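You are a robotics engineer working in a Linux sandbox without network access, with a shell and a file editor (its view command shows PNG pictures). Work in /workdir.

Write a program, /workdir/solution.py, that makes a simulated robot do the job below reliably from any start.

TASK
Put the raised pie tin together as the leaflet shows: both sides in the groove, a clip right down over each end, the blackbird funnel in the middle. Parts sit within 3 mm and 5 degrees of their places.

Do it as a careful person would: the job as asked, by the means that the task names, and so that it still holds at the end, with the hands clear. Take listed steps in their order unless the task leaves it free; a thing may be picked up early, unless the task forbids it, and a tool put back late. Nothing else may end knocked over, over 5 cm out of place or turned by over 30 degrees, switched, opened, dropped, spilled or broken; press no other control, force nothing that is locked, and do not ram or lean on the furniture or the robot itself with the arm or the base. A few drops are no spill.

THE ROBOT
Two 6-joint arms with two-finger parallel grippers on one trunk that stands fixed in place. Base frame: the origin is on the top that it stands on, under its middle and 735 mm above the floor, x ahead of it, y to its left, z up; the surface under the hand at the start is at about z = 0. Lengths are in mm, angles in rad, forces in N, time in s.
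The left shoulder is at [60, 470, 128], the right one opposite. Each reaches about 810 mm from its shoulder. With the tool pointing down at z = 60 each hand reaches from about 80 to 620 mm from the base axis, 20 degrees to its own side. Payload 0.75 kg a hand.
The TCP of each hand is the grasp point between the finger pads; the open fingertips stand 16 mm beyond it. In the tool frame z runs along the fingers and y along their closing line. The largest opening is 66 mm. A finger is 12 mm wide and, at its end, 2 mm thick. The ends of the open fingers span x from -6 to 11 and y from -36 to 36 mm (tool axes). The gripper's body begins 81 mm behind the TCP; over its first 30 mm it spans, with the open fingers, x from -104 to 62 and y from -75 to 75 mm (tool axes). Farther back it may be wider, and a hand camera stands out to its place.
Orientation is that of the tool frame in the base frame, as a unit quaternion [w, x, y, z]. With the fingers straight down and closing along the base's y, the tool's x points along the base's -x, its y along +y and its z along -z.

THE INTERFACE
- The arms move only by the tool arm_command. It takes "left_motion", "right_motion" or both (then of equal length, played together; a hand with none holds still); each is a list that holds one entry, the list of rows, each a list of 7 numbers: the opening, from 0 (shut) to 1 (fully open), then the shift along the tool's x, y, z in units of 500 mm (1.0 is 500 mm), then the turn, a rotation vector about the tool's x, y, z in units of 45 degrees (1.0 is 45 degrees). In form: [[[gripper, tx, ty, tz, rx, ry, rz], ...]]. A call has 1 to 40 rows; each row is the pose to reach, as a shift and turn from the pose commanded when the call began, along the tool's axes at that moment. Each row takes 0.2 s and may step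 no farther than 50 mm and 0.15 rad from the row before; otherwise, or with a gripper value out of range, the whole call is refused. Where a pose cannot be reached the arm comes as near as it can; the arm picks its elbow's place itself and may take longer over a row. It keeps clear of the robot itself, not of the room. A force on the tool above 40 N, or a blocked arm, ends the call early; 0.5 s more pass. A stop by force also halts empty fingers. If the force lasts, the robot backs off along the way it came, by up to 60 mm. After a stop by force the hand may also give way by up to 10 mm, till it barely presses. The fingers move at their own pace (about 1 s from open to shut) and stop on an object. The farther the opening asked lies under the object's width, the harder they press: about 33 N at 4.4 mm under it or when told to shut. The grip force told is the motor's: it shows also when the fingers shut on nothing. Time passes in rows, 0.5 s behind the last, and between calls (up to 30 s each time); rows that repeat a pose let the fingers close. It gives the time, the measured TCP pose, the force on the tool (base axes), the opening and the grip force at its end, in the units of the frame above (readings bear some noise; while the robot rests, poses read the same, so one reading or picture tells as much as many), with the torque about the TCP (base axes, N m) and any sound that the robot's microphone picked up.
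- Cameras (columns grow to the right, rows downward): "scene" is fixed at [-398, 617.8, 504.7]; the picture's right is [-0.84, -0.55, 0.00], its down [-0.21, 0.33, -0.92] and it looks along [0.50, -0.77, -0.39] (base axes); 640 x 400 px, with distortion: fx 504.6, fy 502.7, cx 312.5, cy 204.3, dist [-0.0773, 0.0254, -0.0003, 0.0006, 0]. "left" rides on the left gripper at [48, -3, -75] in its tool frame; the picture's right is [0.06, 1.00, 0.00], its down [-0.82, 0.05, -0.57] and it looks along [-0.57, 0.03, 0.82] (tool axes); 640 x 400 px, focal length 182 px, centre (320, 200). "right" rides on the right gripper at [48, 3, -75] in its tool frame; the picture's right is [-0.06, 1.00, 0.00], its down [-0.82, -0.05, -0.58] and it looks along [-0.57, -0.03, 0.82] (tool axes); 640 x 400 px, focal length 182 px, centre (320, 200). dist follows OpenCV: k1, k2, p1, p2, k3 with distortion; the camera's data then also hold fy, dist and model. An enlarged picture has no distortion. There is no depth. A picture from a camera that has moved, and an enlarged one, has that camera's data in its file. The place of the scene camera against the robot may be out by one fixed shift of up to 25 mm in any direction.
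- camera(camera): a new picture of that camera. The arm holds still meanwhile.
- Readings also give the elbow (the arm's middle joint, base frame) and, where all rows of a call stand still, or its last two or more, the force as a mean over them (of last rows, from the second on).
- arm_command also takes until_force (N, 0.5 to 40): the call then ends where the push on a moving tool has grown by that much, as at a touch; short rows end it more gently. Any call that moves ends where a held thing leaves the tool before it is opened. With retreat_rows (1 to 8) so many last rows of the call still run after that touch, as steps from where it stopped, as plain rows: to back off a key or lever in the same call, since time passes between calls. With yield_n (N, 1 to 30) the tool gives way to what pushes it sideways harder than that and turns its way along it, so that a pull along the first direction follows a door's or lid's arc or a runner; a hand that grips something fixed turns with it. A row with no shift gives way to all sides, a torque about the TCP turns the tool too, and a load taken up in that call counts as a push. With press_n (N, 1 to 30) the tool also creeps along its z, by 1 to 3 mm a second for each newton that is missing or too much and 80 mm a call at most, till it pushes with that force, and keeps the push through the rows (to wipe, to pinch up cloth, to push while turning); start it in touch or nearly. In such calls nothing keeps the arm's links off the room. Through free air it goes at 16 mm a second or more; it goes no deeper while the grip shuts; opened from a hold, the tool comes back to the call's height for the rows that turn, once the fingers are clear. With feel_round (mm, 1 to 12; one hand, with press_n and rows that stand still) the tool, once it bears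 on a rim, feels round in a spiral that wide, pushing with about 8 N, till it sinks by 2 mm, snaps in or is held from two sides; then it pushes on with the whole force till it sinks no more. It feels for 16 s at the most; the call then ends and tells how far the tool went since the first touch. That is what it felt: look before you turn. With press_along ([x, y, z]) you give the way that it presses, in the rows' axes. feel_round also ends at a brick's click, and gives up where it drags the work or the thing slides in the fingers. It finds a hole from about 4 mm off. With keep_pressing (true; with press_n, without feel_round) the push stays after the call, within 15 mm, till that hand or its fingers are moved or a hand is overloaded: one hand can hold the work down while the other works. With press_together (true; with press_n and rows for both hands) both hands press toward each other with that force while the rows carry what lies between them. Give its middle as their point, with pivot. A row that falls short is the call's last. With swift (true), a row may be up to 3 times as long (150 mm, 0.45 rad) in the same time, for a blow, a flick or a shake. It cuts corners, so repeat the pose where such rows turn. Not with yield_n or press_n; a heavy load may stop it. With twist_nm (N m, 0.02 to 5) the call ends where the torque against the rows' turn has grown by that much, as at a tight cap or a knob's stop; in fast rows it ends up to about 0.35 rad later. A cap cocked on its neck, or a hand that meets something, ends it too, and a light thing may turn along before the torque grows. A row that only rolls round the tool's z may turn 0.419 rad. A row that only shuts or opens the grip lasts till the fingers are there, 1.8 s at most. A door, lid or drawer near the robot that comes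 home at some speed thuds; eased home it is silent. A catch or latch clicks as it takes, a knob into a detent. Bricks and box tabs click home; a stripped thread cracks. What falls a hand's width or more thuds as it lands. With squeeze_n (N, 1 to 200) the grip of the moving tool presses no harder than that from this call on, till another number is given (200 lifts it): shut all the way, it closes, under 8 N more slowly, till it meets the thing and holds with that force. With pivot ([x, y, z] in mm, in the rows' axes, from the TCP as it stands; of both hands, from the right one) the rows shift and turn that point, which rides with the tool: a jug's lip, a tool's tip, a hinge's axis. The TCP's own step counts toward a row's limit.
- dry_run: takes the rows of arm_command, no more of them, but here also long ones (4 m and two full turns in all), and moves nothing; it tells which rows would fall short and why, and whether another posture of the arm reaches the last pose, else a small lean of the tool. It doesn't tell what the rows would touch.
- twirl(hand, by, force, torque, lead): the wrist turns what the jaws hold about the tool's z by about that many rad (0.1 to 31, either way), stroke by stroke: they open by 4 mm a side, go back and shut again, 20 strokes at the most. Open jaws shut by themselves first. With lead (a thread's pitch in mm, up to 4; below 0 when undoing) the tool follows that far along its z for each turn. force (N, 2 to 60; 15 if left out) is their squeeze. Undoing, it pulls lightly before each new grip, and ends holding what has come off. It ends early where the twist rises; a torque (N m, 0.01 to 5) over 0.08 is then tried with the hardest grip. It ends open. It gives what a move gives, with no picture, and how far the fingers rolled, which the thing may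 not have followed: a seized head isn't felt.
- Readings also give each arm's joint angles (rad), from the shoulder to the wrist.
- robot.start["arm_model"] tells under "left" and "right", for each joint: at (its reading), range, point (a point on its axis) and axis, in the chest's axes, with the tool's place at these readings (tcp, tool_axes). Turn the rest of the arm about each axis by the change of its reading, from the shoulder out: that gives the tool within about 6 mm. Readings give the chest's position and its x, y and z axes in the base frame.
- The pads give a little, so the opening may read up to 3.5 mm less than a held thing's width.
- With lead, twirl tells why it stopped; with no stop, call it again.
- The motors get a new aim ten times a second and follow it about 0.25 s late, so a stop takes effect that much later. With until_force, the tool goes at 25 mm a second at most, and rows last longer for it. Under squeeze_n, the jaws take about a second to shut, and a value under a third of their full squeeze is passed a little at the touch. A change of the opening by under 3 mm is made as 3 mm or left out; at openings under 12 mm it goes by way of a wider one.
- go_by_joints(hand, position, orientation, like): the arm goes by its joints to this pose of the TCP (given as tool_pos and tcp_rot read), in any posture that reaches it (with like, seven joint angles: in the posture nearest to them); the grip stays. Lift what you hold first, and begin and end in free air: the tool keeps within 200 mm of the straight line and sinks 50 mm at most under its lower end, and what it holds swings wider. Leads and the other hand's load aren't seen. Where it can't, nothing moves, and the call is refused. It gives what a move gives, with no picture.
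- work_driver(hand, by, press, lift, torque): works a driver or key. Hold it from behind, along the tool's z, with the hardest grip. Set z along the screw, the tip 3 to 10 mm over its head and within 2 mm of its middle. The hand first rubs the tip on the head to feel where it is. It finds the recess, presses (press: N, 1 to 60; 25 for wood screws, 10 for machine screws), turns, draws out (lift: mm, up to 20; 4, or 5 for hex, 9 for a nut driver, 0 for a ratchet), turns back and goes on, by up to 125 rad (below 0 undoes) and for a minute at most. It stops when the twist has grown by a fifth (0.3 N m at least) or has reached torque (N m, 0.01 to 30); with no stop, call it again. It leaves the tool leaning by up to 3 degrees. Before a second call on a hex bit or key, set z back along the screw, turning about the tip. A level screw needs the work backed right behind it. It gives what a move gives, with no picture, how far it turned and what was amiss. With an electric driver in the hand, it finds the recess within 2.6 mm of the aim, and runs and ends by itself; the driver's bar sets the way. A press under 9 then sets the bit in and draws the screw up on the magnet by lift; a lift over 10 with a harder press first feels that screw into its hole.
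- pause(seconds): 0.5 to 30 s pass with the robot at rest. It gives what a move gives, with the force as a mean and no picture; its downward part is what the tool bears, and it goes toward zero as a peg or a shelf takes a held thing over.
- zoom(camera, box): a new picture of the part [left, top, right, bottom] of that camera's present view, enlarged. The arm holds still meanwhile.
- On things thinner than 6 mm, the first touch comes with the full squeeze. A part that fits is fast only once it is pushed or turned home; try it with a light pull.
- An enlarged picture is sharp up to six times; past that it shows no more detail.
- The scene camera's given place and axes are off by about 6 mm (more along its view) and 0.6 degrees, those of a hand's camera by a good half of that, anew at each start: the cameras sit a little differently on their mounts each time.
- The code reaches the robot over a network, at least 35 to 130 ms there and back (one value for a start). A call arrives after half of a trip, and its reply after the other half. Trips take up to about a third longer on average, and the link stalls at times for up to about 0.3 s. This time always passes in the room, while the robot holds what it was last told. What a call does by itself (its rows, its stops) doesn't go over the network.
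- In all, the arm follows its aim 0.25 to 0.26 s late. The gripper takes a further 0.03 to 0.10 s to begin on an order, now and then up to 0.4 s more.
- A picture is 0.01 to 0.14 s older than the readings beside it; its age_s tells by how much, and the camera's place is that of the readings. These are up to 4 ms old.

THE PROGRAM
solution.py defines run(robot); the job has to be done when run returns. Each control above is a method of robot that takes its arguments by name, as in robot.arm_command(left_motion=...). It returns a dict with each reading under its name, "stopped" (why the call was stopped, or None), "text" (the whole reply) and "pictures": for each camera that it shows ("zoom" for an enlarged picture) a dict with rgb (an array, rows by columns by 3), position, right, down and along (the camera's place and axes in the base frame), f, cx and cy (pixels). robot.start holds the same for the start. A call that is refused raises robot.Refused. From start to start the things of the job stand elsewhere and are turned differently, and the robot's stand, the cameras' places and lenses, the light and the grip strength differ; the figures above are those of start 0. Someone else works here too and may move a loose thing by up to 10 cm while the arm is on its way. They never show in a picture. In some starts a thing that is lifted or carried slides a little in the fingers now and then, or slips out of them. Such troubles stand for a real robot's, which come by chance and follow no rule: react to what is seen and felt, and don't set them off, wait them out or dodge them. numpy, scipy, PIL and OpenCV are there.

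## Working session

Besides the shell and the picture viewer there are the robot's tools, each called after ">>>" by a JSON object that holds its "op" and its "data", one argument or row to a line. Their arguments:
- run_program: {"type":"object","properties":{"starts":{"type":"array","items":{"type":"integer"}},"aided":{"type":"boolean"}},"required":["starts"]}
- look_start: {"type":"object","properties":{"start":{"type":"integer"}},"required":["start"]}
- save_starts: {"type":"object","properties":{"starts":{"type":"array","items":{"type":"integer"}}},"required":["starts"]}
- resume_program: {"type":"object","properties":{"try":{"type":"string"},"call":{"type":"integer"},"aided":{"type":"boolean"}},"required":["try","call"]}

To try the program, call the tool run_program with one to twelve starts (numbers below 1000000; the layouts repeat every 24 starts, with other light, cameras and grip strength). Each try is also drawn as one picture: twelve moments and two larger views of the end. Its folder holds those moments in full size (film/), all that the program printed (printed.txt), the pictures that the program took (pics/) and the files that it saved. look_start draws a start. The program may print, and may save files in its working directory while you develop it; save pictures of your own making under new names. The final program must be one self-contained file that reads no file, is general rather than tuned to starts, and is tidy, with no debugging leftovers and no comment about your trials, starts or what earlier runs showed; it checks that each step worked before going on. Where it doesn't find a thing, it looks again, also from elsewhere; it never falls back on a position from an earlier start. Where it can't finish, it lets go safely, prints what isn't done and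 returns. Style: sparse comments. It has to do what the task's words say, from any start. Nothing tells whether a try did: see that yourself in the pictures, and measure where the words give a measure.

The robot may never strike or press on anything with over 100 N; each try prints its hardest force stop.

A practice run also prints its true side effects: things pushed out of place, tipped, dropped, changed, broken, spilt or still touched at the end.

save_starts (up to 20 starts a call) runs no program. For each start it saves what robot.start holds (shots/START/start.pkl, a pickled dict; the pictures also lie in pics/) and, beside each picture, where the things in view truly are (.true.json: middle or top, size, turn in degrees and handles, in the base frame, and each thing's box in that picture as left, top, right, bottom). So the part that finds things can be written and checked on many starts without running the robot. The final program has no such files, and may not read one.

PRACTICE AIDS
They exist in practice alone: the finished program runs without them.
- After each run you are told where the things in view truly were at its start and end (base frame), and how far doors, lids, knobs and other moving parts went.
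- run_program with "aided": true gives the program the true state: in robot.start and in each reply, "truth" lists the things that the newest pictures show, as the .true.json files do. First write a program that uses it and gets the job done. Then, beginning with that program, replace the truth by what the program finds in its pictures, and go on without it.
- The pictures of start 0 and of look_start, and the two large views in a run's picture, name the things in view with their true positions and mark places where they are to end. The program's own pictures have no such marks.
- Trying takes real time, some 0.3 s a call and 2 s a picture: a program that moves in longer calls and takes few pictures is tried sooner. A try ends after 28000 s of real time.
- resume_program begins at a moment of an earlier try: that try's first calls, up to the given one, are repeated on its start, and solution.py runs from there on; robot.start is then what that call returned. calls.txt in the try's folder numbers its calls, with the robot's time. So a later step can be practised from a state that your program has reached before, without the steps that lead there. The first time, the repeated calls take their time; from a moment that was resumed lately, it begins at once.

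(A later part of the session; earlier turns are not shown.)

```bash
cd /workdir && ls && cat build.sh final.sh && wc -l src/*.py && cat solution.py && cat dev/plan.json
```

```text
__pycache__
build.sh
dev
final.sh
lay.py
mont.py
pics
pie.py
runs
shots
solution.py
src
src019
src021
src022
src024
src027
src031
start0
cd /workdir; cat src/p?.py > pie.py
cd /workdir; sh build.sh; python - <<'PY'
import re
s=open('pie.py').read()
s=s.replace('def report(*words):\n    pass\n\n\n','')
s=re.sub(r'^ *report\(.*\n','',s,flags=re.M)
s,n=re.subn(r'    def offset\(self.*?\n\n','',s,flags=re.S);assert n==1
assert 'report' not in s
compile(s,'solution.py','exec')
open('solution.py','w').write(s)
print(len(s.splitlines()),'lines, longest',max(map(len,s.splitlines())))
PY
  267 src/p1.py
  224 src/p2.py
  189 src/p3.py
  201 src/p4.py
  123 src/p5.py
  155 src/p6.py
  312 src/p7.py
  525 src/p8.py
 1996 total
import sys;sys.path[:0]=['/workdir/dev']
from devrun import run
{"211":["side",1,-1],"212":["side",1,0.1,45],"213":["side",2,0.2,45],"214":["side",1,0.3,45],"215":["side",2,0.1,45],"216":["side",1,0.2,45],"217":["side",2,0.3,45],"218":["side",1,0.1,45],"219":["funnel",1,-1]}
```

```bash
cd /workdir && cat src/p7.py
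```

```text
# ---------------------------------------------------------------- planning

ROOF = 130.0
TRAVEL_GAP = 18.0


def raised(T, height):
    return pose(height * Z) @ T


def backed(T, height=ROOF):
    """A tool pose drawn back along its fingers till their tips are at this height."""
    return T @ pose(min(0, (apply(T, 16 * Z)[2] - height) / max(-T[2, 2], 0.5)) * Z)


def stance(hand, position, yaw, pitch):
    """Joints for a pose that is mirrored between the hands; angles in degrees."""
    R = rot_z(-hand.side * yaw * DEG) @ rot_y(pitch * DEG) @ DOWN
    return hand.backward(pose(np.multiply(position, [1, hand.side, 1]), R))


def home(hand):
    return stance(hand, (255, 440, 245), 6, 0)


def reachable(hand, poses, jump=0.6):
    """Joints for a row of tool poses, or None if one is out of reach or the wrist flips."""
    path = []
    for T in poses:
        path.append(hand.joints(T))
        if path[-1] is None or np.abs(path[-1] - path[-2:][0]).max() > jump:
            return None
    return path


def straight(hand, start, goal, give=0):
    """Joints along a line; the goal may lean by so many degrees to come within reach."""
    axis = unit(np.cross(goal[:3, 3] - hand.shoulder, Z))
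    for lean in sorted(range(-give, give + 1), key=abs):
        end = pose(goal[:3, 3], turn(lean * DEG * axis) @ goal[:3, :3])
        if hand.joints(end) is not None:
            count = int(distance(start, end) / 12 + np.linalg.norm(to_twist(inverse(start) @ end)[3:]) / 0.1) + 1
            poses = [between(start, end, (k + 1) / count) for k in range(count)]
            return reachable(hand, [T for T in poses if hand.joints(T) is not None])
    return None


def strain(path):
    """A cost for joints that come near their limits or stretch the arm."""
    q = np.array(path)
    stretch = (UPPER_ARM + FOREARM) * (np.cos((LOWEST[2] - BEND) / 2) - np.cos((q[:, 2] - BEND) / 2))
    return 30 / (min(stretch.min(), 200 * (q - LOWEST).min(), 200 * (HIGHEST - q).min()) + 2)


def find_way(start, goal, scale, rounds, rng, free, bounds=None):
    """Free states from start to goal, by two random trees and short cuts, or None."""
    low, high = np.minimum(start, goal) - 0.45 * scale, np.maximum(start, goal) + 0.45 * scale
    for axis, limits in (bounds or {}).items():
        low[axis], high[axis] = limits

    def leg(a, b):
        return list(np.linspace(a, b, int(20 * np.linalg.norm((b - a) / scale)) + 2)[1:])

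    def grow(tree, target):
        way = min(tree, key=lambda way: np.linalg.norm((way[-1] - target) / scale))
        tree.append(way + list(itertools.takewhile(free, leg(way[-1], target))))
        return tree[-1][-1]

    trees = [[[start]], [[goal]]]
    for k in range(rounds):
        reached = grow(trees[k % 2], rng.uniform(low, high) if k else goal)
        if np.array_equal(grow(trees[1 - k % 2], reached), reached):
            way = trees[0][-1] + trees[1][-1][-2::-1]
            for _ in range(40 if k else 0):
                a, b = np.sort(rng.choice(len(way), 2, replace=False))
                if all(free(state) for state in leg(way[a], way[b])[:-1]):
                    way[a + 1:b + 1] = leg(way[a], way[b])
            return way
    return None


class Space:
    """The room that a hand has, with what it holds; bare, it leaves out the load and the other arm."""

    def __init__(self, scene, hand, without=(), bare=False):
        self.hand, self.rng, self.room, self.leeway = hand, scene.rng, scene.room, scene.leeway
        self.solids = scene.solids(hand.held, *without)
        self.other = hand.other.bodies()[-1 if bare else 0:]
        self.load = [(hand.held.body, hand.held.link.pose())] if hand.held and not bare else []

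    def clearance(self, q, opening=None, floor=0.0):
        parts = self.hand.bodies(q, opening)
        load = [(body, parts[2][1] @ T) for body, T in self.load]
        points = np.vstack([apply(T, body.corners) for body, T in load + parts[:6]])
        lowest = points[:-len(LIMBS[1].corners), 2].min() - floor
        return min(lowest, (points - self.room[0]).min(), (self.room[1] - points).min(), gap(parts[:6], self.solids),
                   gap(load, self.solids + self.other) - 10, gap(load, parts[5:]),
                   gap(parts[:4], [parts[5], (KEEP_OUT, parts[6][1])]) + self.leeway,
                   gap(parts[:6], self.other) - 20)

    def test(self, goal, floor, least):
        """A test of joints for their distance from things, which may be less near the start and the goal."""
        ends = [(self.hand.forward(self.hand.q), self.clearance(self.hand.q, floor=floor)),
                (self.hand.forward(goal), max(self.clearance(goal, floor=floor), -4))]

        def free(q):
            return q is not None and self.clearance(q, floor=floor) >= min(
                least, *(clear - 2 + 0.1 * distance(self.hand.forward(q), end) for end, clear in ends))
        return free

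    def route(self, goal, rounds=200, gaps=(TRAVEL_GAP, 9, 2)):
        """A path that stays above everything loose, or None."""
        low, high = np.minimum(LOWEST - 0.05, self.hand.q), np.maximum(HIGHEST + 0.05, self.hand.q)
        for least in gaps:
            free = self.test(goal, 0 if self.load else ROOF - TRAVEL_GAP - 5, least)
            way = find_way(self.hand.q, goal, np.array([1, 1.2, 1.6, 3, 2.5, 4]), rounds, self.rng,
                           lambda q: np.array_equal(q, q.clip(low, high)) and free(q))
            if way is not None:
                return way
        return None

    def carry(self, goal):
        """A path that keeps the load upright, and low if it can, or None."""
        hand, grasp = self.hand, inverse(self.load[0][1])
        ends = [hand.tool(q) @ self.load[0][1] for q in (hand.q, goal)]
        if tilt(ends[0]) > 30 * DEG:
            return self.route(goal)
        start, end = (np.array([*T[:3, 3], heading(T)]) for T in ends)
        rolled = goal - hand.q
        end[3] += 2 * np.pi * round((rolled[0] - rolled[5] + start[3] - end[3]) / (2 * np.pi))

        def joints(state):
            return hand.joints(pose(state[:3], rot_z(state[3])) @ grasp)

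        for headroom, least in ((20, TRAVEL_GAP), (20, 11), (135, TRAVEL_GAP), (135, 6)):
            free = self.test(goal, 0, least)
            way = find_way(start, end, np.array([400, 400, 250, 4]), 150, self.rng,
                           lambda state: free(joints(state)), {2: (36, max(start[2], end[2], 30) + headroom)})
            if way is not None:
                return [joints(state) for state in way[:-1]] + [goal]
        return self.route(goal)


class Handling:
    """How one kind of part is taken, where it belongs on the base and how well it has to sit there."""

    def __init__(self, grips, leans, lift, openings, widths, bite=(0, 0, 0), margin=3,
                 places=(), points=(), entry=6, aside=0, push=8, play=None, limits=None):
        self.grasps = [(pose(point, rot_z(yaw * DEG) @ DOWN @ rot_y(lean * DEG)) @ inverse(pose(bite)),
                        cost + ((abs(lean) - leans[0]) / 25) ** 2)
                       for point, yaw, cost in grips for lean in np.unique([leans, np.negative(leans)])]
        self.places, self.points, self.lift, self.aside = places, np.array(points, float), lift, aside
        self.entry, self.hover, self.widths, self.push, self.margin = entry, entry + 24, widths, push, margin
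        self.clear = self.hover + (places[0][0][2, 3] if places else 0)
        self.play, self.limits, (self.approach, self.release) = play, limits, openings

    def staging(self, place):
        return raised(place, self.hover) @ pose(self.aside * Y)

    def taking(self, hand, T, grasp):
        return reachable(hand, [backed(T @ grasp), T @ grasp, raised(T @ grasp, self.lift)], 1.5)

    def giving(self, hand, T, grasp):
        return reachable(hand, [backed(T @ grasp), T @ grasp, raised(T @ grasp, self.hover),
                                raised(self.staging(T) @ grasp, 4)], 1.5)


def wall_point(angle):
    return WALL_RADIUS * rot_z(angle * DEG) @ Y + [0, -ARC_CENTRE, SIDE_HEIGHT - 3]


def turned(position):
    return [pose(position, rot_z(angle)) for angle in (0, np.pi)]


# Each place lists the poses that fill it.
HANDLING = {
    FUNNEL: Handling([((0, 0, 38), yaw, 0) for yaw in range(0, 360, 15)], (0, 10, 20, 30, 40),
                     lift=26, openings=(58, 52), widths=(15, 36),
                     places=[turned(ISLAND_TOP * Z)], points=[(0, 0, 0)],
                     play=((0.4, 0.4, 0.3), (0.3, 0.3, 3)), limits=(2.2, 3.0)),
    SIDE: Handling([(wall_point(a), a + flip, abs(a) / 10) for a in range(-45, 46, 15) for flip in (0, 180)],
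                   (0, 8, 16, 24, 32), lift=23, openings=(24, 14), widths=(0.5, 6),
                   places=[[T] for T in turned(GROOVE_FLOOR * Z)], points=[(-75, 8, 0), (0, 48, 0), (75, 8, 0)],
                   entry=7, aside=30, push=9, play=((1.3, 0.7, 0.2), (0.2, 0.2, 1.0)), limits=(2.2, 1.3)),
    CLIP: Handling([((0, 0, 62), yaw, 0) for yaw in (0, 180)] + [((0, 0, 65), yaw, 1.5) for yaw in (90, 270)],
                   (0, 8, 16, 24, 30, 36, 42, 48), lift=66, openings=(32, 28), widths=(6, 18), bite=(3, 0, 4),
                   places=[turned((x, 0, GROOVE_FLOOR + SIDE_HEIGHT - SLOT_DEPTH)) for x in (-CLIP_PLACE, CLIP_PLACE)],
                   points=[(0, 0, 0)], entry=SLOT_DEPTH, push=22, play=((1.0, 0.8, 0.8), (1, 1.2, 1.2)), limits=(2.0, 3.5)),
    FALLEN_SIDE: Handling([(wall_point(a), a + flip, 0) for a in (-50, -46, 46, 50) for flip in (0, 180)],
                          (44, 50, 56), lift=45, openings=(16, 14), widths=(0.5, 7), bite=(3, 0, 4)),
    FALLEN_FUNNEL: Handling([((0, 0, z), yaw, (38 - z) / 6) for z in (24, 38) for yaw in (0, 180)],
                            (45, 55, 70, 90, 110), lift=40, openings=(54, 50), widths=(15, 36), bite=(3, 0, 6)),
    FALLEN_CLIP: Handling([((0, 0, 60), yaw, 0) for yaw in (0, 90, 180, 270)], (40, 48, 56, 70, 90, 110),
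                          lift=40, openings=(28, 26), widths=(6, 18), bite=(3, 0, 14.5), margin=-1.5),
}
# By its lower rim a fallen side can be moved, though not stood up.
HANDLING[FALLEN_SIDE].grasps += [(pose(SIDE_HEIGHT * Z, rot_y(np.pi)) @ T, cost) for T, cost in HANDLING[FALLEN_SIDE].grasps]


def giving_cost(space, handling, give):
    tight = min(space.clearance(q, handling.release) for q in give)
    return 6 / (max(tight, 0) + 1) if tight > handling.margin - 2.5 else np.inf


def plan_transfer(scene, thing, start, goals, failed=()):
    """The best (cost, hand, grasp) to bring a thing from one pose to any of some others."""
    handling, options = HANDLING[thing.body], []
    for hand, (grasp, cost) in itertools.product(scene.hands, handling.grasps):
        take = handling.taking(hand, start, grasp)
        for give in filter(None, (handling.giving(hand, T, grasp) for T in goals if take)):
            total = cost + strain(take + give) + 0.2 * np.abs(take[1] - give[1]) @ [4, 2, 2, 1, 1, 1]
            total += 3 * sum(hand is other and grasp is tried for other, tried in failed)
            options.append((total, hand, grasp, take, give))
    best = np.inf, None, None
    for total, hand, grasp, take, give in sorted(options, key=lambda option: option[0]):
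        if total > best[0]:
            break
        space = Space(scene, hand, [thing], bare=True)
        clear = min(space.clearance(q, opening) - margin for q, opening, margin
                    in zip(take, (FULL_OPENING, handling.approach, handling.approach), (8, handling.margin, 3)))
        if clear > 0 and (total := total + 12 / (clear + 3) + giving_cost(space, handling, give)) < best[0]:
            best = total, hand, grasp
    return best


def plan_delivery(scene, hand, parent, places):
    """The one of these places on a parent that the hand can best bring its load to, or None."""
    handling, grasp = HANDLING[hand.held.body], inverse(hand.held.link.pose())
    space, best, least = Space(scene, hand, bare=True), None, np.inf
    for place in places:
        give = handling.giving(hand, frame(parent) @ place, grasp)
        if give and (cost := strain(give) + giving_cost(space, handling, give)) < least:
            best, least = place, cost
    return best


def resting_places(scene, thing, goals):
    """Where a thing can be put down meanwhile, as (parent, places); from there it can go on to one of the goals.
    A fallen thing is stood up, or else laid where it can be."""
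    if thing.body is CLIP:
        for blade in BLADES:
            if not any(clip.parent is scene.holder and distance(clip.link.pose(), blade) < 20 for clip in scene.clips):
                yield scene.holder, turned(blade[:3, 3])
        return
    solids = scene.solids(thing) + [hand.bodies()[-1] for hand in scene.hands]
    for rest in [np.eye(4), *LYING.get(thing.body, [])[:1]]:
        spots = [pose((x, y, 0), rot_z(yaw)) @ rest for x, y, yaw in scene.rng.uniform((120, -350, 0), (360, 350, 6.3), (250, 3))]
        spots = [T for T in spots if gap([(thing.body, T), (thing.body, HANDLING[thing.body].staging(T))], solids) > 30]
        yield from ((None, [T]) for T in spots if not goals or plan_transfer(scene, thing, T, goals)[0] < 9)
        goals = spots[:12]


def doubt(covariance, points):
    """The largest standard deviation among a body's points."""
    moves = np.array([adjoint(pose(-point))[:3] for point in points])
    return np.sqrt(np.einsum("nij,jk,nik->n", moves, covariance, moves).max())


def viewpoints(scene, hand, target):
    """Joints from which a hand's camera looks at the target, between its fingers or past them."""
    yield hand.q
    for azimuth, slope, reach, slant in itertools.product(range(0, 360, 20), (22, 35, 50), (230, 330, 450), (12, 45)):
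        facing = rot_z((azimuth + scene.rng.uniform(0, 20)) * DEG)
        eye = target - reach * facing @ rot_y(slope * DEG) @ X
        R = facing @ rot_y((slope + slant - 90) * DEG) @ DOWN
        q = hand.joints(pose(eye - R @ hand.mount.pose()[:3, 3], R))
        if q is not None:
            yield q


def foresee(scene, hand, q, things, focus):
    """The equations that a picture from these joints should give."""
    chain = [Stance(hand, q), hand.drift, hand.mount]
    to_camera = inverse(chain_pose(chain))
    corner, size = framing(apply(to_camera, focus))
    f, rows = FOCUS * FRAME[0] / size[0], [np.zeros((1, len(scene.graph.covariance)))]
    robot = hand.bodies(q)[:2] + hand.other.bodies()

    def covers(points):
        pixels = points[:, :2] / np.maximum(points[:, 2:], 1) * FOCUS + FRAME / 2 - corner
        return ((pixels > 0) & (pixels < size)).all(1)

    for thing in things:
        T, slopes = scene.graph.relative(chain, thing.chain())
        edges = visible_edges(thing.body, T, [(b, to_camera @ B) for b, B in robot + scene.solids(thing)], covers)
        if len(edges) >= 20:
            points, _, J = edge_geometry(edges, T, f)
            weights = 0.6 * edge_weights(f / points[:, 2])
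            rows.append(condense(J, 0 * weights, weights, model_doubt(thing.body, edges, T))[0] @ slopes)
    return np.vstack(rows)


def plan_view(scene, hand, origin, thing, points, things, focus, avoid=()):
    """A path to where a picture tells most about the thing's points, as seen from the origin."""
    space, graph, options = Space(scene, hand), scene.graph, []
    J = graph.relative(origin.chain(), thing.chain())[1]
    spread_out = graph.covariance @ J.T
    for q in viewpoints(scene, hand, focus.mean(0)):
        fresh = all(distance(hand.forward(q), hand.forward(old)) > 50 for old in avoid)
        if fresh and space.clearance(q, floor=ROOF - 25) > 22:
            H = foresee(scene, hand, q, things, focus)
            gained = H @ spread_out
            left = J @ spread_out - gained.T @ np.linalg.solve(H @ graph.covariance @ H.T + np.eye(len(H)), gained)
            options.append((doubt(left, points) * (1 + 0.03 * np.abs(q - hand.q).sum()), q))
    for _, q in sorted(options, key=lambda option: option[0])[:6]:
        path = space.route(q, 40, [TRAVEL_GAP])
        if path is not None:
            return path
    return None
```

```bash
cd /workdir && cat src/p8.py
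```

```text
# ---------------------------------------------------------------- the job

SURVEY = [((280, 260, 275), 0, -4), ((220, 110, 265), 80, -4), ((240, 260, 275), 0, 14), ((185, 290, 265), 10, 31)]
STEPS = [(FUNNEL, "the funnel"), (SIDE, "the first side"), (SIDE, "the second side"),
         (CLIP, "the first clip"), (CLIP, "the second clip")]
ALLOWED = 3.0, 5.0


def report(*words):
    pass


def holds(hand, thing):
    least, most = HANDLING[thing.body].widths
    return least < hand.width < most


def near(A, B, shift, turning):
    return distance(A, B) < shift and np.linalg.norm(turn_vector(A[:3, :3].T @ B[:3, :3])) < turning * DEG


def corners(thing):
    return apply(thing.pose(), thing.body.corners)


class Job:
    def __init__(self, robot):
        self.scene = Scene(robot)
        self.seated, self.tried = {}, []
        self.worker, self.goal, self.misses = None, None, 0

    # -------- moving

    def go(self, hand, path, pace=1.0, **options):
        thing, width = hand.held, hand.width
        reason = "no way there" if path is None else hand.follow(path, pace, **options)
        if thing and not holds(hand, thing):
            raise Trouble(f"the {thing.name} slipped out")
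        if thing and abs(hand.width - width) > 1:
            if not self.look(hand, [thing], None)[thing]:
                self.give_up_on(thing)
            raise Trouble(f"the {thing.name} has slid in the fingers")
        if reason:
            raise Trouble(f"the {hand.name} hand stopped: {reason}")

    def park(self, hand):
        if np.abs(hand.q - home(hand)).max() > 0.1 and not hand.held:
            self.go(hand, Space(self.scene, hand).route(home(hand)))

    def travel(self, hand, T):
        goal = hand.joints(T)
        if goal is None:
            raise Trouble(f"out of the {hand.name} hand's reach")
        self.park(hand.other)
        space = Space(self.scene, hand)
        path = space.carry(goal) if hand.held else space.route(goal)
        if not hand.held or path is None:
            return self.go(hand, path)
        for leg in np.array_split(path, 1 + len(path) // 5):
            self.go(hand, leg, 0.7)

    def glide(self, hand, T, pace=0.5, give=2, **options):
        path, other = straight(hand, hand.tool(), T, give), hand.other
        if path and min(gap(hand.bodies(q)[:6], other.bodies()[:6]) for q in path) < 28:
            self.park(other)
        self.go(hand, path, pace, **options)

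    def settle(self, hand, T, points, tolerance):
        """Corrects the tool till points that ride with it are where they belong; the joints stick a little."""
        for k in range(10):
            miss = (apply(hand.tool(), points) - apply(T, points)) * [1, 1, 0.6]
            if np.linalg.norm(miss, axis=1).max() < tolerance * (1 + k / 5):
                report('   settle', k, miss.round(1).tolist())
                return
            self.glide(hand, T, 0.3)
        hand.rest()
        raise Trouble(f"the {hand.name} hand doesn't come to its place")

    def press(self, hand, T, push, step):
        """Brings the tool down to T in steps, till its load stands firm; returns the way that is left."""
        idle, left = min(hand.force[2], 6), np.inf
        middle = apply(hand.held.link.pose(), hand.held.body.centre)
        for _ in range(25 + int(distance(hand.tool(), T) / step)):
            miss = apply(T, middle) - apply(hand.tool(), middle)
            before, left = left, -miss[2]
            there = left < 2 or left < 3.2 and before - left < 0.3
            report('   down', (-miss).round(1), hand.force)
            if left < 0.2 or hand.force[2] - idle > (5 if there else push):
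                break
            if hand.nudge([*(0.6 * miss[:2]).clip(-1.5, 1.5), -np.clip(left, 1, step)]):
                break
        left = (apply(hand.tool(), middle) - apply(T, middle))[2]
        hand.rest()
        if not holds(hand, hand.held):
            raise Trouble(f"the {hand.held.name} slipped out")
        return left

    def withdraw(self, hand):
        """Draws a hand out from among the things, with what it holds unless that is seated."""
        thing = hand.held
        if hand.q[2] < LOWEST[2] - 0.05:  # a stretched elbow could bend the wrong way
            hand.rest(bend=0.55 - hand.q[2])
        if thing in self.seated:
            self.release(hand, self.scene.base, self.seated[thing])
        elif thing and holds(hand, thing):
            rise = HANDLING[thing.body].clear - corners(thing)[:, 2].min()
            if rise > 2:
                self.glide(hand, raised(hand.tool(), rise), 0.3, 8, free=False)
            return
        elif thing:
            self.let_go(hand)
        if distance(backed(hand.tool()), hand.tool()) > 5:
            self.glide(hand, hand.tool() @ pose(-3 * Z), 0.2, 3, free=False)
            self.glide(hand, backed(hand.tool()), 0.4, 15)
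        if hand.opening < FULL_OPENING:
            hand.grip(FULL_OPENING)

    # -------- looking

    def survey(self, wander):
        """Pictures from above the table, from viewpoints that are scattered by wander."""
        scene, pictures = self.scene, []
        for views in (SURVEY[:1], SURVEY[1:]):
            for hand in scene.hands:
                for position, yaw, pitch in [] if hand.held else views:
                    x, y, z, turning, leaning = wander * scene.rng.uniform(-1, 1, 5) * [50, 60, 25, 40, 10]
                    goal = stance(hand, np.add(position, [x, y, z]), yaw + turning, pitch + leaning)
                    space = Space(scene, hand)
                    if hand.joints(hand.tool(goal)) is not None and space.clearance(goal) > 15:
                        if (path := space.route(goal, gaps=[TRAVEL_GAP])) is not None:
                            self.go(hand, path)
                            pictures.append(scene.shoot(hand))
        return pictures

    def search(self):
        """Finds whatever isn't known to be somewhere."""
        scene = self.scene
        for wander in (0, 0.7, 1):
            missing = [thing for thing in scene.things if thing.link is None]
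            if not set(missing) - {scene.leaflet}:
                return
            pictures = self.survey(wander)
            for thing in missing:
                if thing.kind is not CLIP:
                    scene.locate(thing, pictures)
                elif scene.holder.known() and scene.base.known():
                    self.find_clip(thing, pictures)
            scene.room[0, 1] = min(scene.room[0, 1], room_edge(pictures, -1))
            scene.room[1, 1] = max(scene.room[1, 1], room_edge(pictures, 1))
            report('   searched', scene.room[:, 1], len(pictures), [(t.name, t.known()) for t in missing])
        for thing in scene.things:
            if thing.link is None and thing is not scene.leaflet:
                raise Trouble(f"can't find the {thing.name}")

    def find_clip(self, clip, pictures):
        """Looks for a clip on the free blades of the holder, on the free ends of the tin and on the table."""
        scene, clip.body, last = self.scene, CLIP, clip.last
        for parent, poses in [*resting_places(scene, clip, []), *((scene.base, poses) for poses in self.free_places(CLIP))]:
            for height, play in ((0, 0.5), (8, 5), (22, 5)):
                clip.put(parent, raised(poses[0], height), (1 + play / 2, 0.5, play), 0.5 + play / 2)
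                if scene.confirm(clip, pictures, 0.75 if height else 0):
                    if parent is scene.base:
                        self.seated[clip] = poses[0]
                    return
        clip.lose()
        clip.last = last
        scene.locate(clip, pictures)

    def look(self, hand, things, focus, earlier=None):
        picture, earlier = self.scene.shoot(hand, focus), [] if earlier is None else earlier
        seen = {thing: self.scene.sight(picture, thing, earlier) for thing in self.scene.things if thing in things}
        earlier.append(picture)
        report('   look', hand.name, round(picture.f), *(f"{t.name}:{s}" for t, s in seen.items()))
        return seen

    def measure(self, hand, origin, thing, points, tolerance):
        """Looks from the hand, then from the other one, till the thing's points are known well enough."""
        scene, helper, used, pictures = self.scene, hand.other, [], []
        verdicts = {t: [] for t in (thing, origin) if isinstance(t, Thing) and distance(t.pose(), thing.pose()) < 220}
        things = [thing] + [t.parent for t in verdicts if isinstance(t.parent, Thing)] + list(verdicts)
        if scene.base in things:
            things += [t for t in self.seated if t.body is SIDE]
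        things = list(dict.fromkeys(things))
        for k in range(6):
            focus = corners(thing)
            if origin is scene.base:
                around_it = np.linalg.norm((corners(origin) - thing.pose()[:3, 3])[:, :2], axis=1)
                focus = np.vstack([focus, corners(origin)[around_it < (65 if thing.body is CLIP else 200)]])
            if k:
                self.go(helper, plan_view(scene, helper, origin, thing, points, things, focus, used))
                used.append(helper.q)
            seen = self.look(helper if k else hand, things, focus, pictures)
            for t in verdicts:
                verdicts[t].append(seen[t])
            sigma = doubt(scene.graph.predict(origin.chain(), thing.chain())[1], points)
            report('   sigma', round(sigma, 2))
            unseen = [t for t in verdicts if True not in verdicts[t]]
            if not unseen and sigma < tolerance * (1 + k / 3):
                return
            for t in unseen:
                if verdicts[t].count(False) >= (3 if t.parent else 2):
                    self.give_up_on(t)
        raise Trouble(f"can't make out the {thing.name}")

    def give_up_on(self, thing):
        if thing.parent is self.scene.holder:
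            thing.parent.lose()
        if isinstance(thing.parent, Hand):
            thing.loosen(5, 5, np.clip(corners(thing)[:, 2].min(), 0, 45) if thing.body is FUNNEL else 0)
        else:
            thing.lose()
            self.seated.pop(thing, None)
        raise Trouble(f"the {thing.name} isn't where it was")

    # -------- taking

    def free_places(self, body):
        return [poses for poses in HANDLING[body].places if not any(P is Q for P in poses for Q in self.seated.values())]

    def plan(self, things, places):
        """The easiest transfer that leaves one for the other thing too; else one by way of a resting place."""
        scene, base = self.scene, self.scene.base.pose()
        plans = {(thing, k): plan_transfer(scene, thing, thing.pose(), [base @ T for T in poses], self.tried)
                 for thing in things for k, poses in enumerate(places)}

        def cost(key):
            rest = [plan[0] for (thing, k), plan in plans.items() if thing is not key[0] and k != key[1]]
            return 1.1 * plans[key][0] + min(min(rest, default=0), 40)

        thing, k = min(plans, key=cost, default=(things[0], None))
        if plans and plans[thing, k][1]:
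            return thing, *plans[thing, k][1:], (scene.base, places[k])
        for parent, poses in resting_places(scene, thing, [base @ T for poses in places for T in poses]):
            _, hand, grasp = plan_transfer(scene, thing, thing.pose(), [frame(parent) @ T for T in poses], self.tried)
            if hand:
                return thing, hand, grasp, (parent, poses)
        scene.leeway += 3  # the robot guards its own pedestal, so the next plan may pass closer to it
        raise Trouble(f"no hand can move the {thing.name}")

    def approach(self, things, places):
        """Brings a hand over one of the things, till the plan fits what it sees there."""
        scene = self.scene
        for _ in range(4):
            thing, hand, grasp, self.goal = self.plan(things, places)
            report(thing.name, hand.name, grasp[:3, 3].round(), round(np.arcsin(grasp[2, 0]) / DEG), self.goal[0] and self.goal[0].name)
            planned = thing.pose(), scene.base.pose()
            self.tried.append((hand, grasp))
            self.travel(hand, backed(planned[0] @ grasp))
            scene.review(scene.shoot(hand))
            report('   reviewed')
            if thing.body is FUNNEL and not scene.beak_known:
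                scene.face_beak(scene.shoot(hand, corners(thing)))
            if all(near(A, B, 15, 8) for A, B in zip(planned, (thing.pose(), scene.base.pose()))):
                return hand, thing, grasp
            self.tried.pop()
        raise Trouble(f"the {thing.name} doesn't stay in its place")

    def pick(self, things, places):
        hand, thing, grasp = self.approach(things, places)
        handling = HANDLING[thing.body]
        self.measure(hand, hand, thing, grasp[None, :3, 3], 1.2)
        hand.grip(handling.approach)
        self.glide(hand, backed(thing.pose() @ grasp))
        way = distance(hand.tool(), thing.pose() @ grasp)
        for back in np.linspace(way, 6, 2 + int(way / 40))[1:]:
            self.glide(hand, thing.pose() @ grasp @ pose(-back * Z), until_force=25)
            if self.look(hand, [thing], corners(thing))[thing] is False and thing not in self.seated:
                self.give_up_on(thing)
        self.settle(hand, thing.pose() @ grasp, np.zeros((1, 3)), 1.0)
        if not straight(hand, hand.tool(), raised(hand.tool(), handling.lift), 4):
            raise Trouble(f"the {hand.name} hand couldn't lift the {thing.name}")
        miss = to_twist(inverse(hand.tool()) @ thing.pose() @ grasp)
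        hand.grip(0)
        report('   gripped', hand.width, miss.round(2))
        if not holds(hand, thing):
            hand.grip(handling.approach)
            raise Trouble(f"the grip missed the {thing.name}")
        hand.renew()
        hand.held, self.worker, self.misses = thing, hand, 0
        thing.put(hand, from_twist(miss * [1, 0, 1, 0, 1, 0]) @ inverse(grasp), 1.5, 2)
        return hand

    def lift(self, hand):
        thing = hand.held
        self.seated.pop(thing, None)
        self.glide(hand, raised(hand.tool(), HANDLING[thing.body].lift), 0.3, 5, free=False)
        self.look(hand, [thing], corners(thing))
        report('   lifted', hand.width, (thing.link.value / spread(1, 1)).round(1))

    # -------- placing

    def deliver(self, hand, onward=True):
        """Puts the load in its place, or else down where it can be taken anew."""
        scene, thing = self.scene, hand.held
        places = self.free_places(thing.body) if onward else []
        direct = [self.goal] + [(scene.base, poses) for poses in places] if onward and self.misses < 2 else []
        self.misses += 1
        resting = resting_places(scene, thing, [scene.base.pose() @ T for poses in places for T in poses])
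        for parent, poses in itertools.chain(direct, resting):
            place = plan_delivery(scene, hand, parent, poses)
            if place is not None and parent:
                self.insert(hand, parent, place)
                return self.seat(hand, parent, place)
            if place is not None:
                self.travel(hand, self.tool_for(hand, None, place, HANDLING[thing.body].hover))
                self.measure(hand, hand, thing, np.zeros((1, 3)), 1.2)
                self.glide(hand, self.tool_for(hand, None, place, 10), 0.3)
                report('   over the table', place[:3, 3].round(), round(tilt(thing.pose()) / DEG))
                return self.set_down(hand)
        raise Trouble(f"there is nowhere to put the {thing.name}")

    def set_down(self, hand):
        """Lowers the load till something bears it."""
        self.press(hand, raised(hand.tool(), -corners(hand.held)[:, 2].min() - 8), 8, 3)
        self.let_go(hand)
        self.withdraw(hand)

    def let_go(self, hand):
        """What the hand held has to be found anew."""
        hand.held.lose()
        hand.grip(HANDLING[hand.held.body].release)
        hand.held = None

    def mouth(self, thing, parent, place):
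        """Where a part has to enter: a clip goes by the flanges of the two sides."""
        if thing.body is not CLIP or parent is not self.scene.base:
            return place @ pose(0.3 * Y * (thing.body is SIDE))
        offsets = [inverse(place) @ t.link.pose() @ inverse(P) @ place for t, P in self.seated.items() if t.body is SIDE]
        return place @ from_twist(np.mean([to_twist(T) for T in offsets], 0) * [0, 1, 0, 0, 0, 0.5])

    def tool_for(self, hand, parent, T, height=0.0):
        return frame(parent) @ raised(T, height) @ inverse(hand.held.link.pose())

    def insert(self, hand, parent, place):
        """Carries the load over its place, lines it up and starts it in."""
        thing, origin = hand.held, parent
        handling, entry, tolerance = HANDLING[thing.body], HANDLING[thing.body].entry, 0.6
        if thing.body is CLIP and parent is self.scene.base:
            origin, tolerance = next(t for t in self.seated if t.body is SIDE), 0.75

        def over(height):
            return self.tool_for(hand, parent, self.mouth(thing, parent, place), height)

        report('   deliver', parent.name, place[:3, 3].round())
        self.travel(hand, self.tool_for(hand, parent, handling.staging(place)))
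        thing.loosen(1.0, 1.0)
        self.measure(hand, origin, thing, handling.points, tolerance)
        report('   staged', hand.width, (thing.link.value / spread(1, 1)).round(1))
        if hand.tool()[2, 3] < over(entry + 12)[2, 3]:
            raise Trouble(f"the {thing.name} hangs too low")
        if handling.aside:
            self.glide(hand, self.tool_for(hand, parent, place @ pose(4 * Y), entry + 12), 0.3)
        self.glide(hand, over(entry + 4), 0.3)
        self.measure(hand, origin, thing, handling.points, tolerance)
        self.settle(hand, over(entry + 3), apply(thing.link.pose(), handling.points), 0.7)
        self.glide(hand, over(entry + 0.5), 0.15, free=False)
        if thing.body is CLIP:
            if self.press(hand, over(entry - 11), 12, 2.5) > 4:
                self.jammed(thing, parent)
            self.press(hand, self.tool_for(hand, parent, place, 24), 14, 4)
            self.shaken(thing, parent)
            self.measure(hand, parent, thing, thing.body.centre[None], 0.5)
            x, y, z = apply(inverse(parent.pose() @ place) @ thing.pose(), np.zeros(3))
            report('   midway', np.round([x, y, z], 1))
            if abs(x) > 5 or abs(y) > 5 or z > entry - 8:
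                self.jammed(thing, parent)
            self.glide(hand, self.tool_for(hand, parent, place, min(z, 24) - 6), 0.15, free=False)

    def seat(self, hand, parent, place):
        """Presses the load home and lets go of it."""
        thing = hand.held
        clip = thing.body is CLIP
        if clip and parent is self.scene.base:
            self.seated[thing] = place
        T = self.tool_for(hand, parent, place, -0.8) if clip else self.tool_for(hand, parent, self.mouth(thing, parent, place))
        left = self.press(hand, T, HANDLING[thing.body].push, 4 if clip else 2)
        report('   pressed', round(left, 1), self.offset(thing, parent, place))
        if left > 3 and not clip:
            self.jammed(thing, parent)
        self.release(hand, parent, place)
        self.withdraw(hand)

    def shaken(self, thing, parent):
        """Allows for what a touch may have moved."""
        parent.loosen(1.5, 1.0)
        for other, place in self.seated.items():
            if other.body is not FUNNEL and other is not thing:
                other.put(self.scene.base, place if other.body is SIDE else other.link.pose(), *HANDLING[other.body].play)
        if isinstance(thing.parent, Hand):
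            thing.loosen(0.7, 0.7)

    def jammed(self, thing, parent):
        self.shaken(thing, parent)
        thing.loosen(2, 2)
        raise Trouble(f"the {thing.name} doesn't go in")

    def release(self, hand, parent, place):
        thing, handling = hand.held, HANDLING[hand.held.body]
        T = inverse(parent.pose() @ place) @ thing.pose()
        x, y, z = apply(T, SLOT_DEPTH * Z) - SLOT_DEPTH * Z
        hand.grip(handling.release)
        hand.held = None
        hand.renew()
        upright = pose((x, y / 2, max(z, 0)), rot_z(heading(T)))
        thing.put(parent, place @ upright if thing.body is CLIP else place, *handling.play)
        if parent is self.scene.base:
            self.seated[thing] = place
        self.shaken(thing, parent)

    def offset(self, thing, parent, place):
        T = inverse(frame(parent) @ place) @ thing.pose()
        return np.r_[apply(T, thing.body.centre) - thing.body.centre, to_twist(T)[3:] / DEG].round(1)

    # -------- checking

    def sits(self, thing, shift, turning):
        middle = pose(thing.body.centre)
        return near(self.seated[thing] @ middle, thing.link.pose() @ middle, shift, turning)

    def inspect(self, thing):
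        """Whether a seated part sits well; one that seems not to is measured more closely."""
        points = thing.body.centre + 25 * circle(4)
        for tolerance in (0.8, 0.4):
            if thing.body is FUNNEL:
                self.look(self.worker, [thing], corners(thing))
            self.measure(self.worker, self.scene.base, thing, points, tolerance)
            report('   result', thing.name, self.offset(thing, self.scene.base, self.seated[thing]))
            if self.sits(thing, *HANDLING[thing.body].limits):
                return True
        return False

    def check(self, thing):
        """Seats a part again till it sits well."""
        for _ in range(2):
            if self.inspect(thing):
                return
            place = self.seated[thing]
            hand = self.pick([thing], [[place]])
            if thing.body is CLIP:
                self.reseat(hand, place)
            else:
                self.lift(hand)
                self.deliver(hand)
                if thing not in self.seated:
                    return
        if not self.inspect(thing) and not self.sits(thing, *ALLOWED):
            raise Trouble(f"the {thing.name} doesn't sit in its place")

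    def reseat(self, hand, place):
        base, thing = self.scene.base, hand.held
        self.measure(hand, base, thing, thing.body.centre[None], 0.5)
        height = (inverse(base.pose() @ place) @ thing.pose())[2, 3]
        self.glide(hand, self.tool_for(hand, base, place, max(height, 6)), 0.15, free=False)
        report('   raised', hand.force)
        self.shaken(thing, base)
        self.measure(hand, base, thing, thing.body.centre[None], 0.5)
        report('   midway', self.offset(thing, base, place), *(self.offset(t, base, P) for t, P in self.seated.items() if t.body is SIDE))
        self.seat(hand, base, place)

    # -------- the steps

    def fit(self, body, count):
        """Goes on with a step till so many parts of this kind are seated and checked."""
        for _ in range(5):
            self.search()
            kind = [thing for thing in self.scene.things if thing.kind is body]
            if sum(thing in self.seated for thing in kind) < count:
                hand = next((hand for hand in self.scene.hands if hand.held), None)
                if hand is None:
                    loose = [t for t in kind if t.body in LYING][:1] or [t for t in kind if t not in self.seated]
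                    if loose[0].body in LYING:
                        farther = self.scene.hands[int(loose[0].pose()[1, 3] > 0)]
                        self.measure(farther, self.scene.base, loose[0], loose[0].body.points, 1.2)
                    hand = self.pick(loose, self.free_places(loose[0].body))
                    self.lift(hand)
                self.deliver(hand)
            if sum(thing in self.seated for thing in kind) >= count:
                newest = list(self.seated)[-1]
                self.check(newest)
                if newest in self.seated:
                    return self.tried.clear()
        raise Trouble("it doesn't get to its place")

    def check_all(self):
        """The second clip may have shifted the first one."""
        self.check(next(thing for thing in self.seated if thing.body is CLIP))

    def clear_hands(self):
        for hand in self.scene.hands:
            if hand.held and self.misses < 9:
                self.misses += 3
                self.deliver(hand, onward=False)
            elif hand.held:
                self.set_down(hand)
        for hand in self.scene.rng.permutation(self.scene.hands):
            self.park(hand)

    def attempt(self, name, action, *arguments):
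        for _ in range(9):
            try:
                for hand in self.scene.hands:
                    self.withdraw(hand)
                action(*arguments)
                return True
            except (Trouble, self.scene.robot.Refused) as trouble:
                report('TROUBLE', trouble)
                print(f"{name}: {trouble}")
        return False

    def assemble(self):
        for k, (body, name) in enumerate(STEPS):
            if not self.attempt(name, self.fit, body, sum(b is body for b, _ in STEPS[:k + 1])):
                print("Not done:", ", ".join(name for _, name in STEPS[k:]))
                break
        else:
            if not self.attempt("the whole tin", self.check_all) or len(self.seated) < len(STEPS):
                print("Not done: a part doesn't sit in its place")
        if not self.attempt("clearing the hands", self.clear_hands):
            print("Not done: the hands aren't clear")


def run(robot):
    Job(robot).assemble()
```

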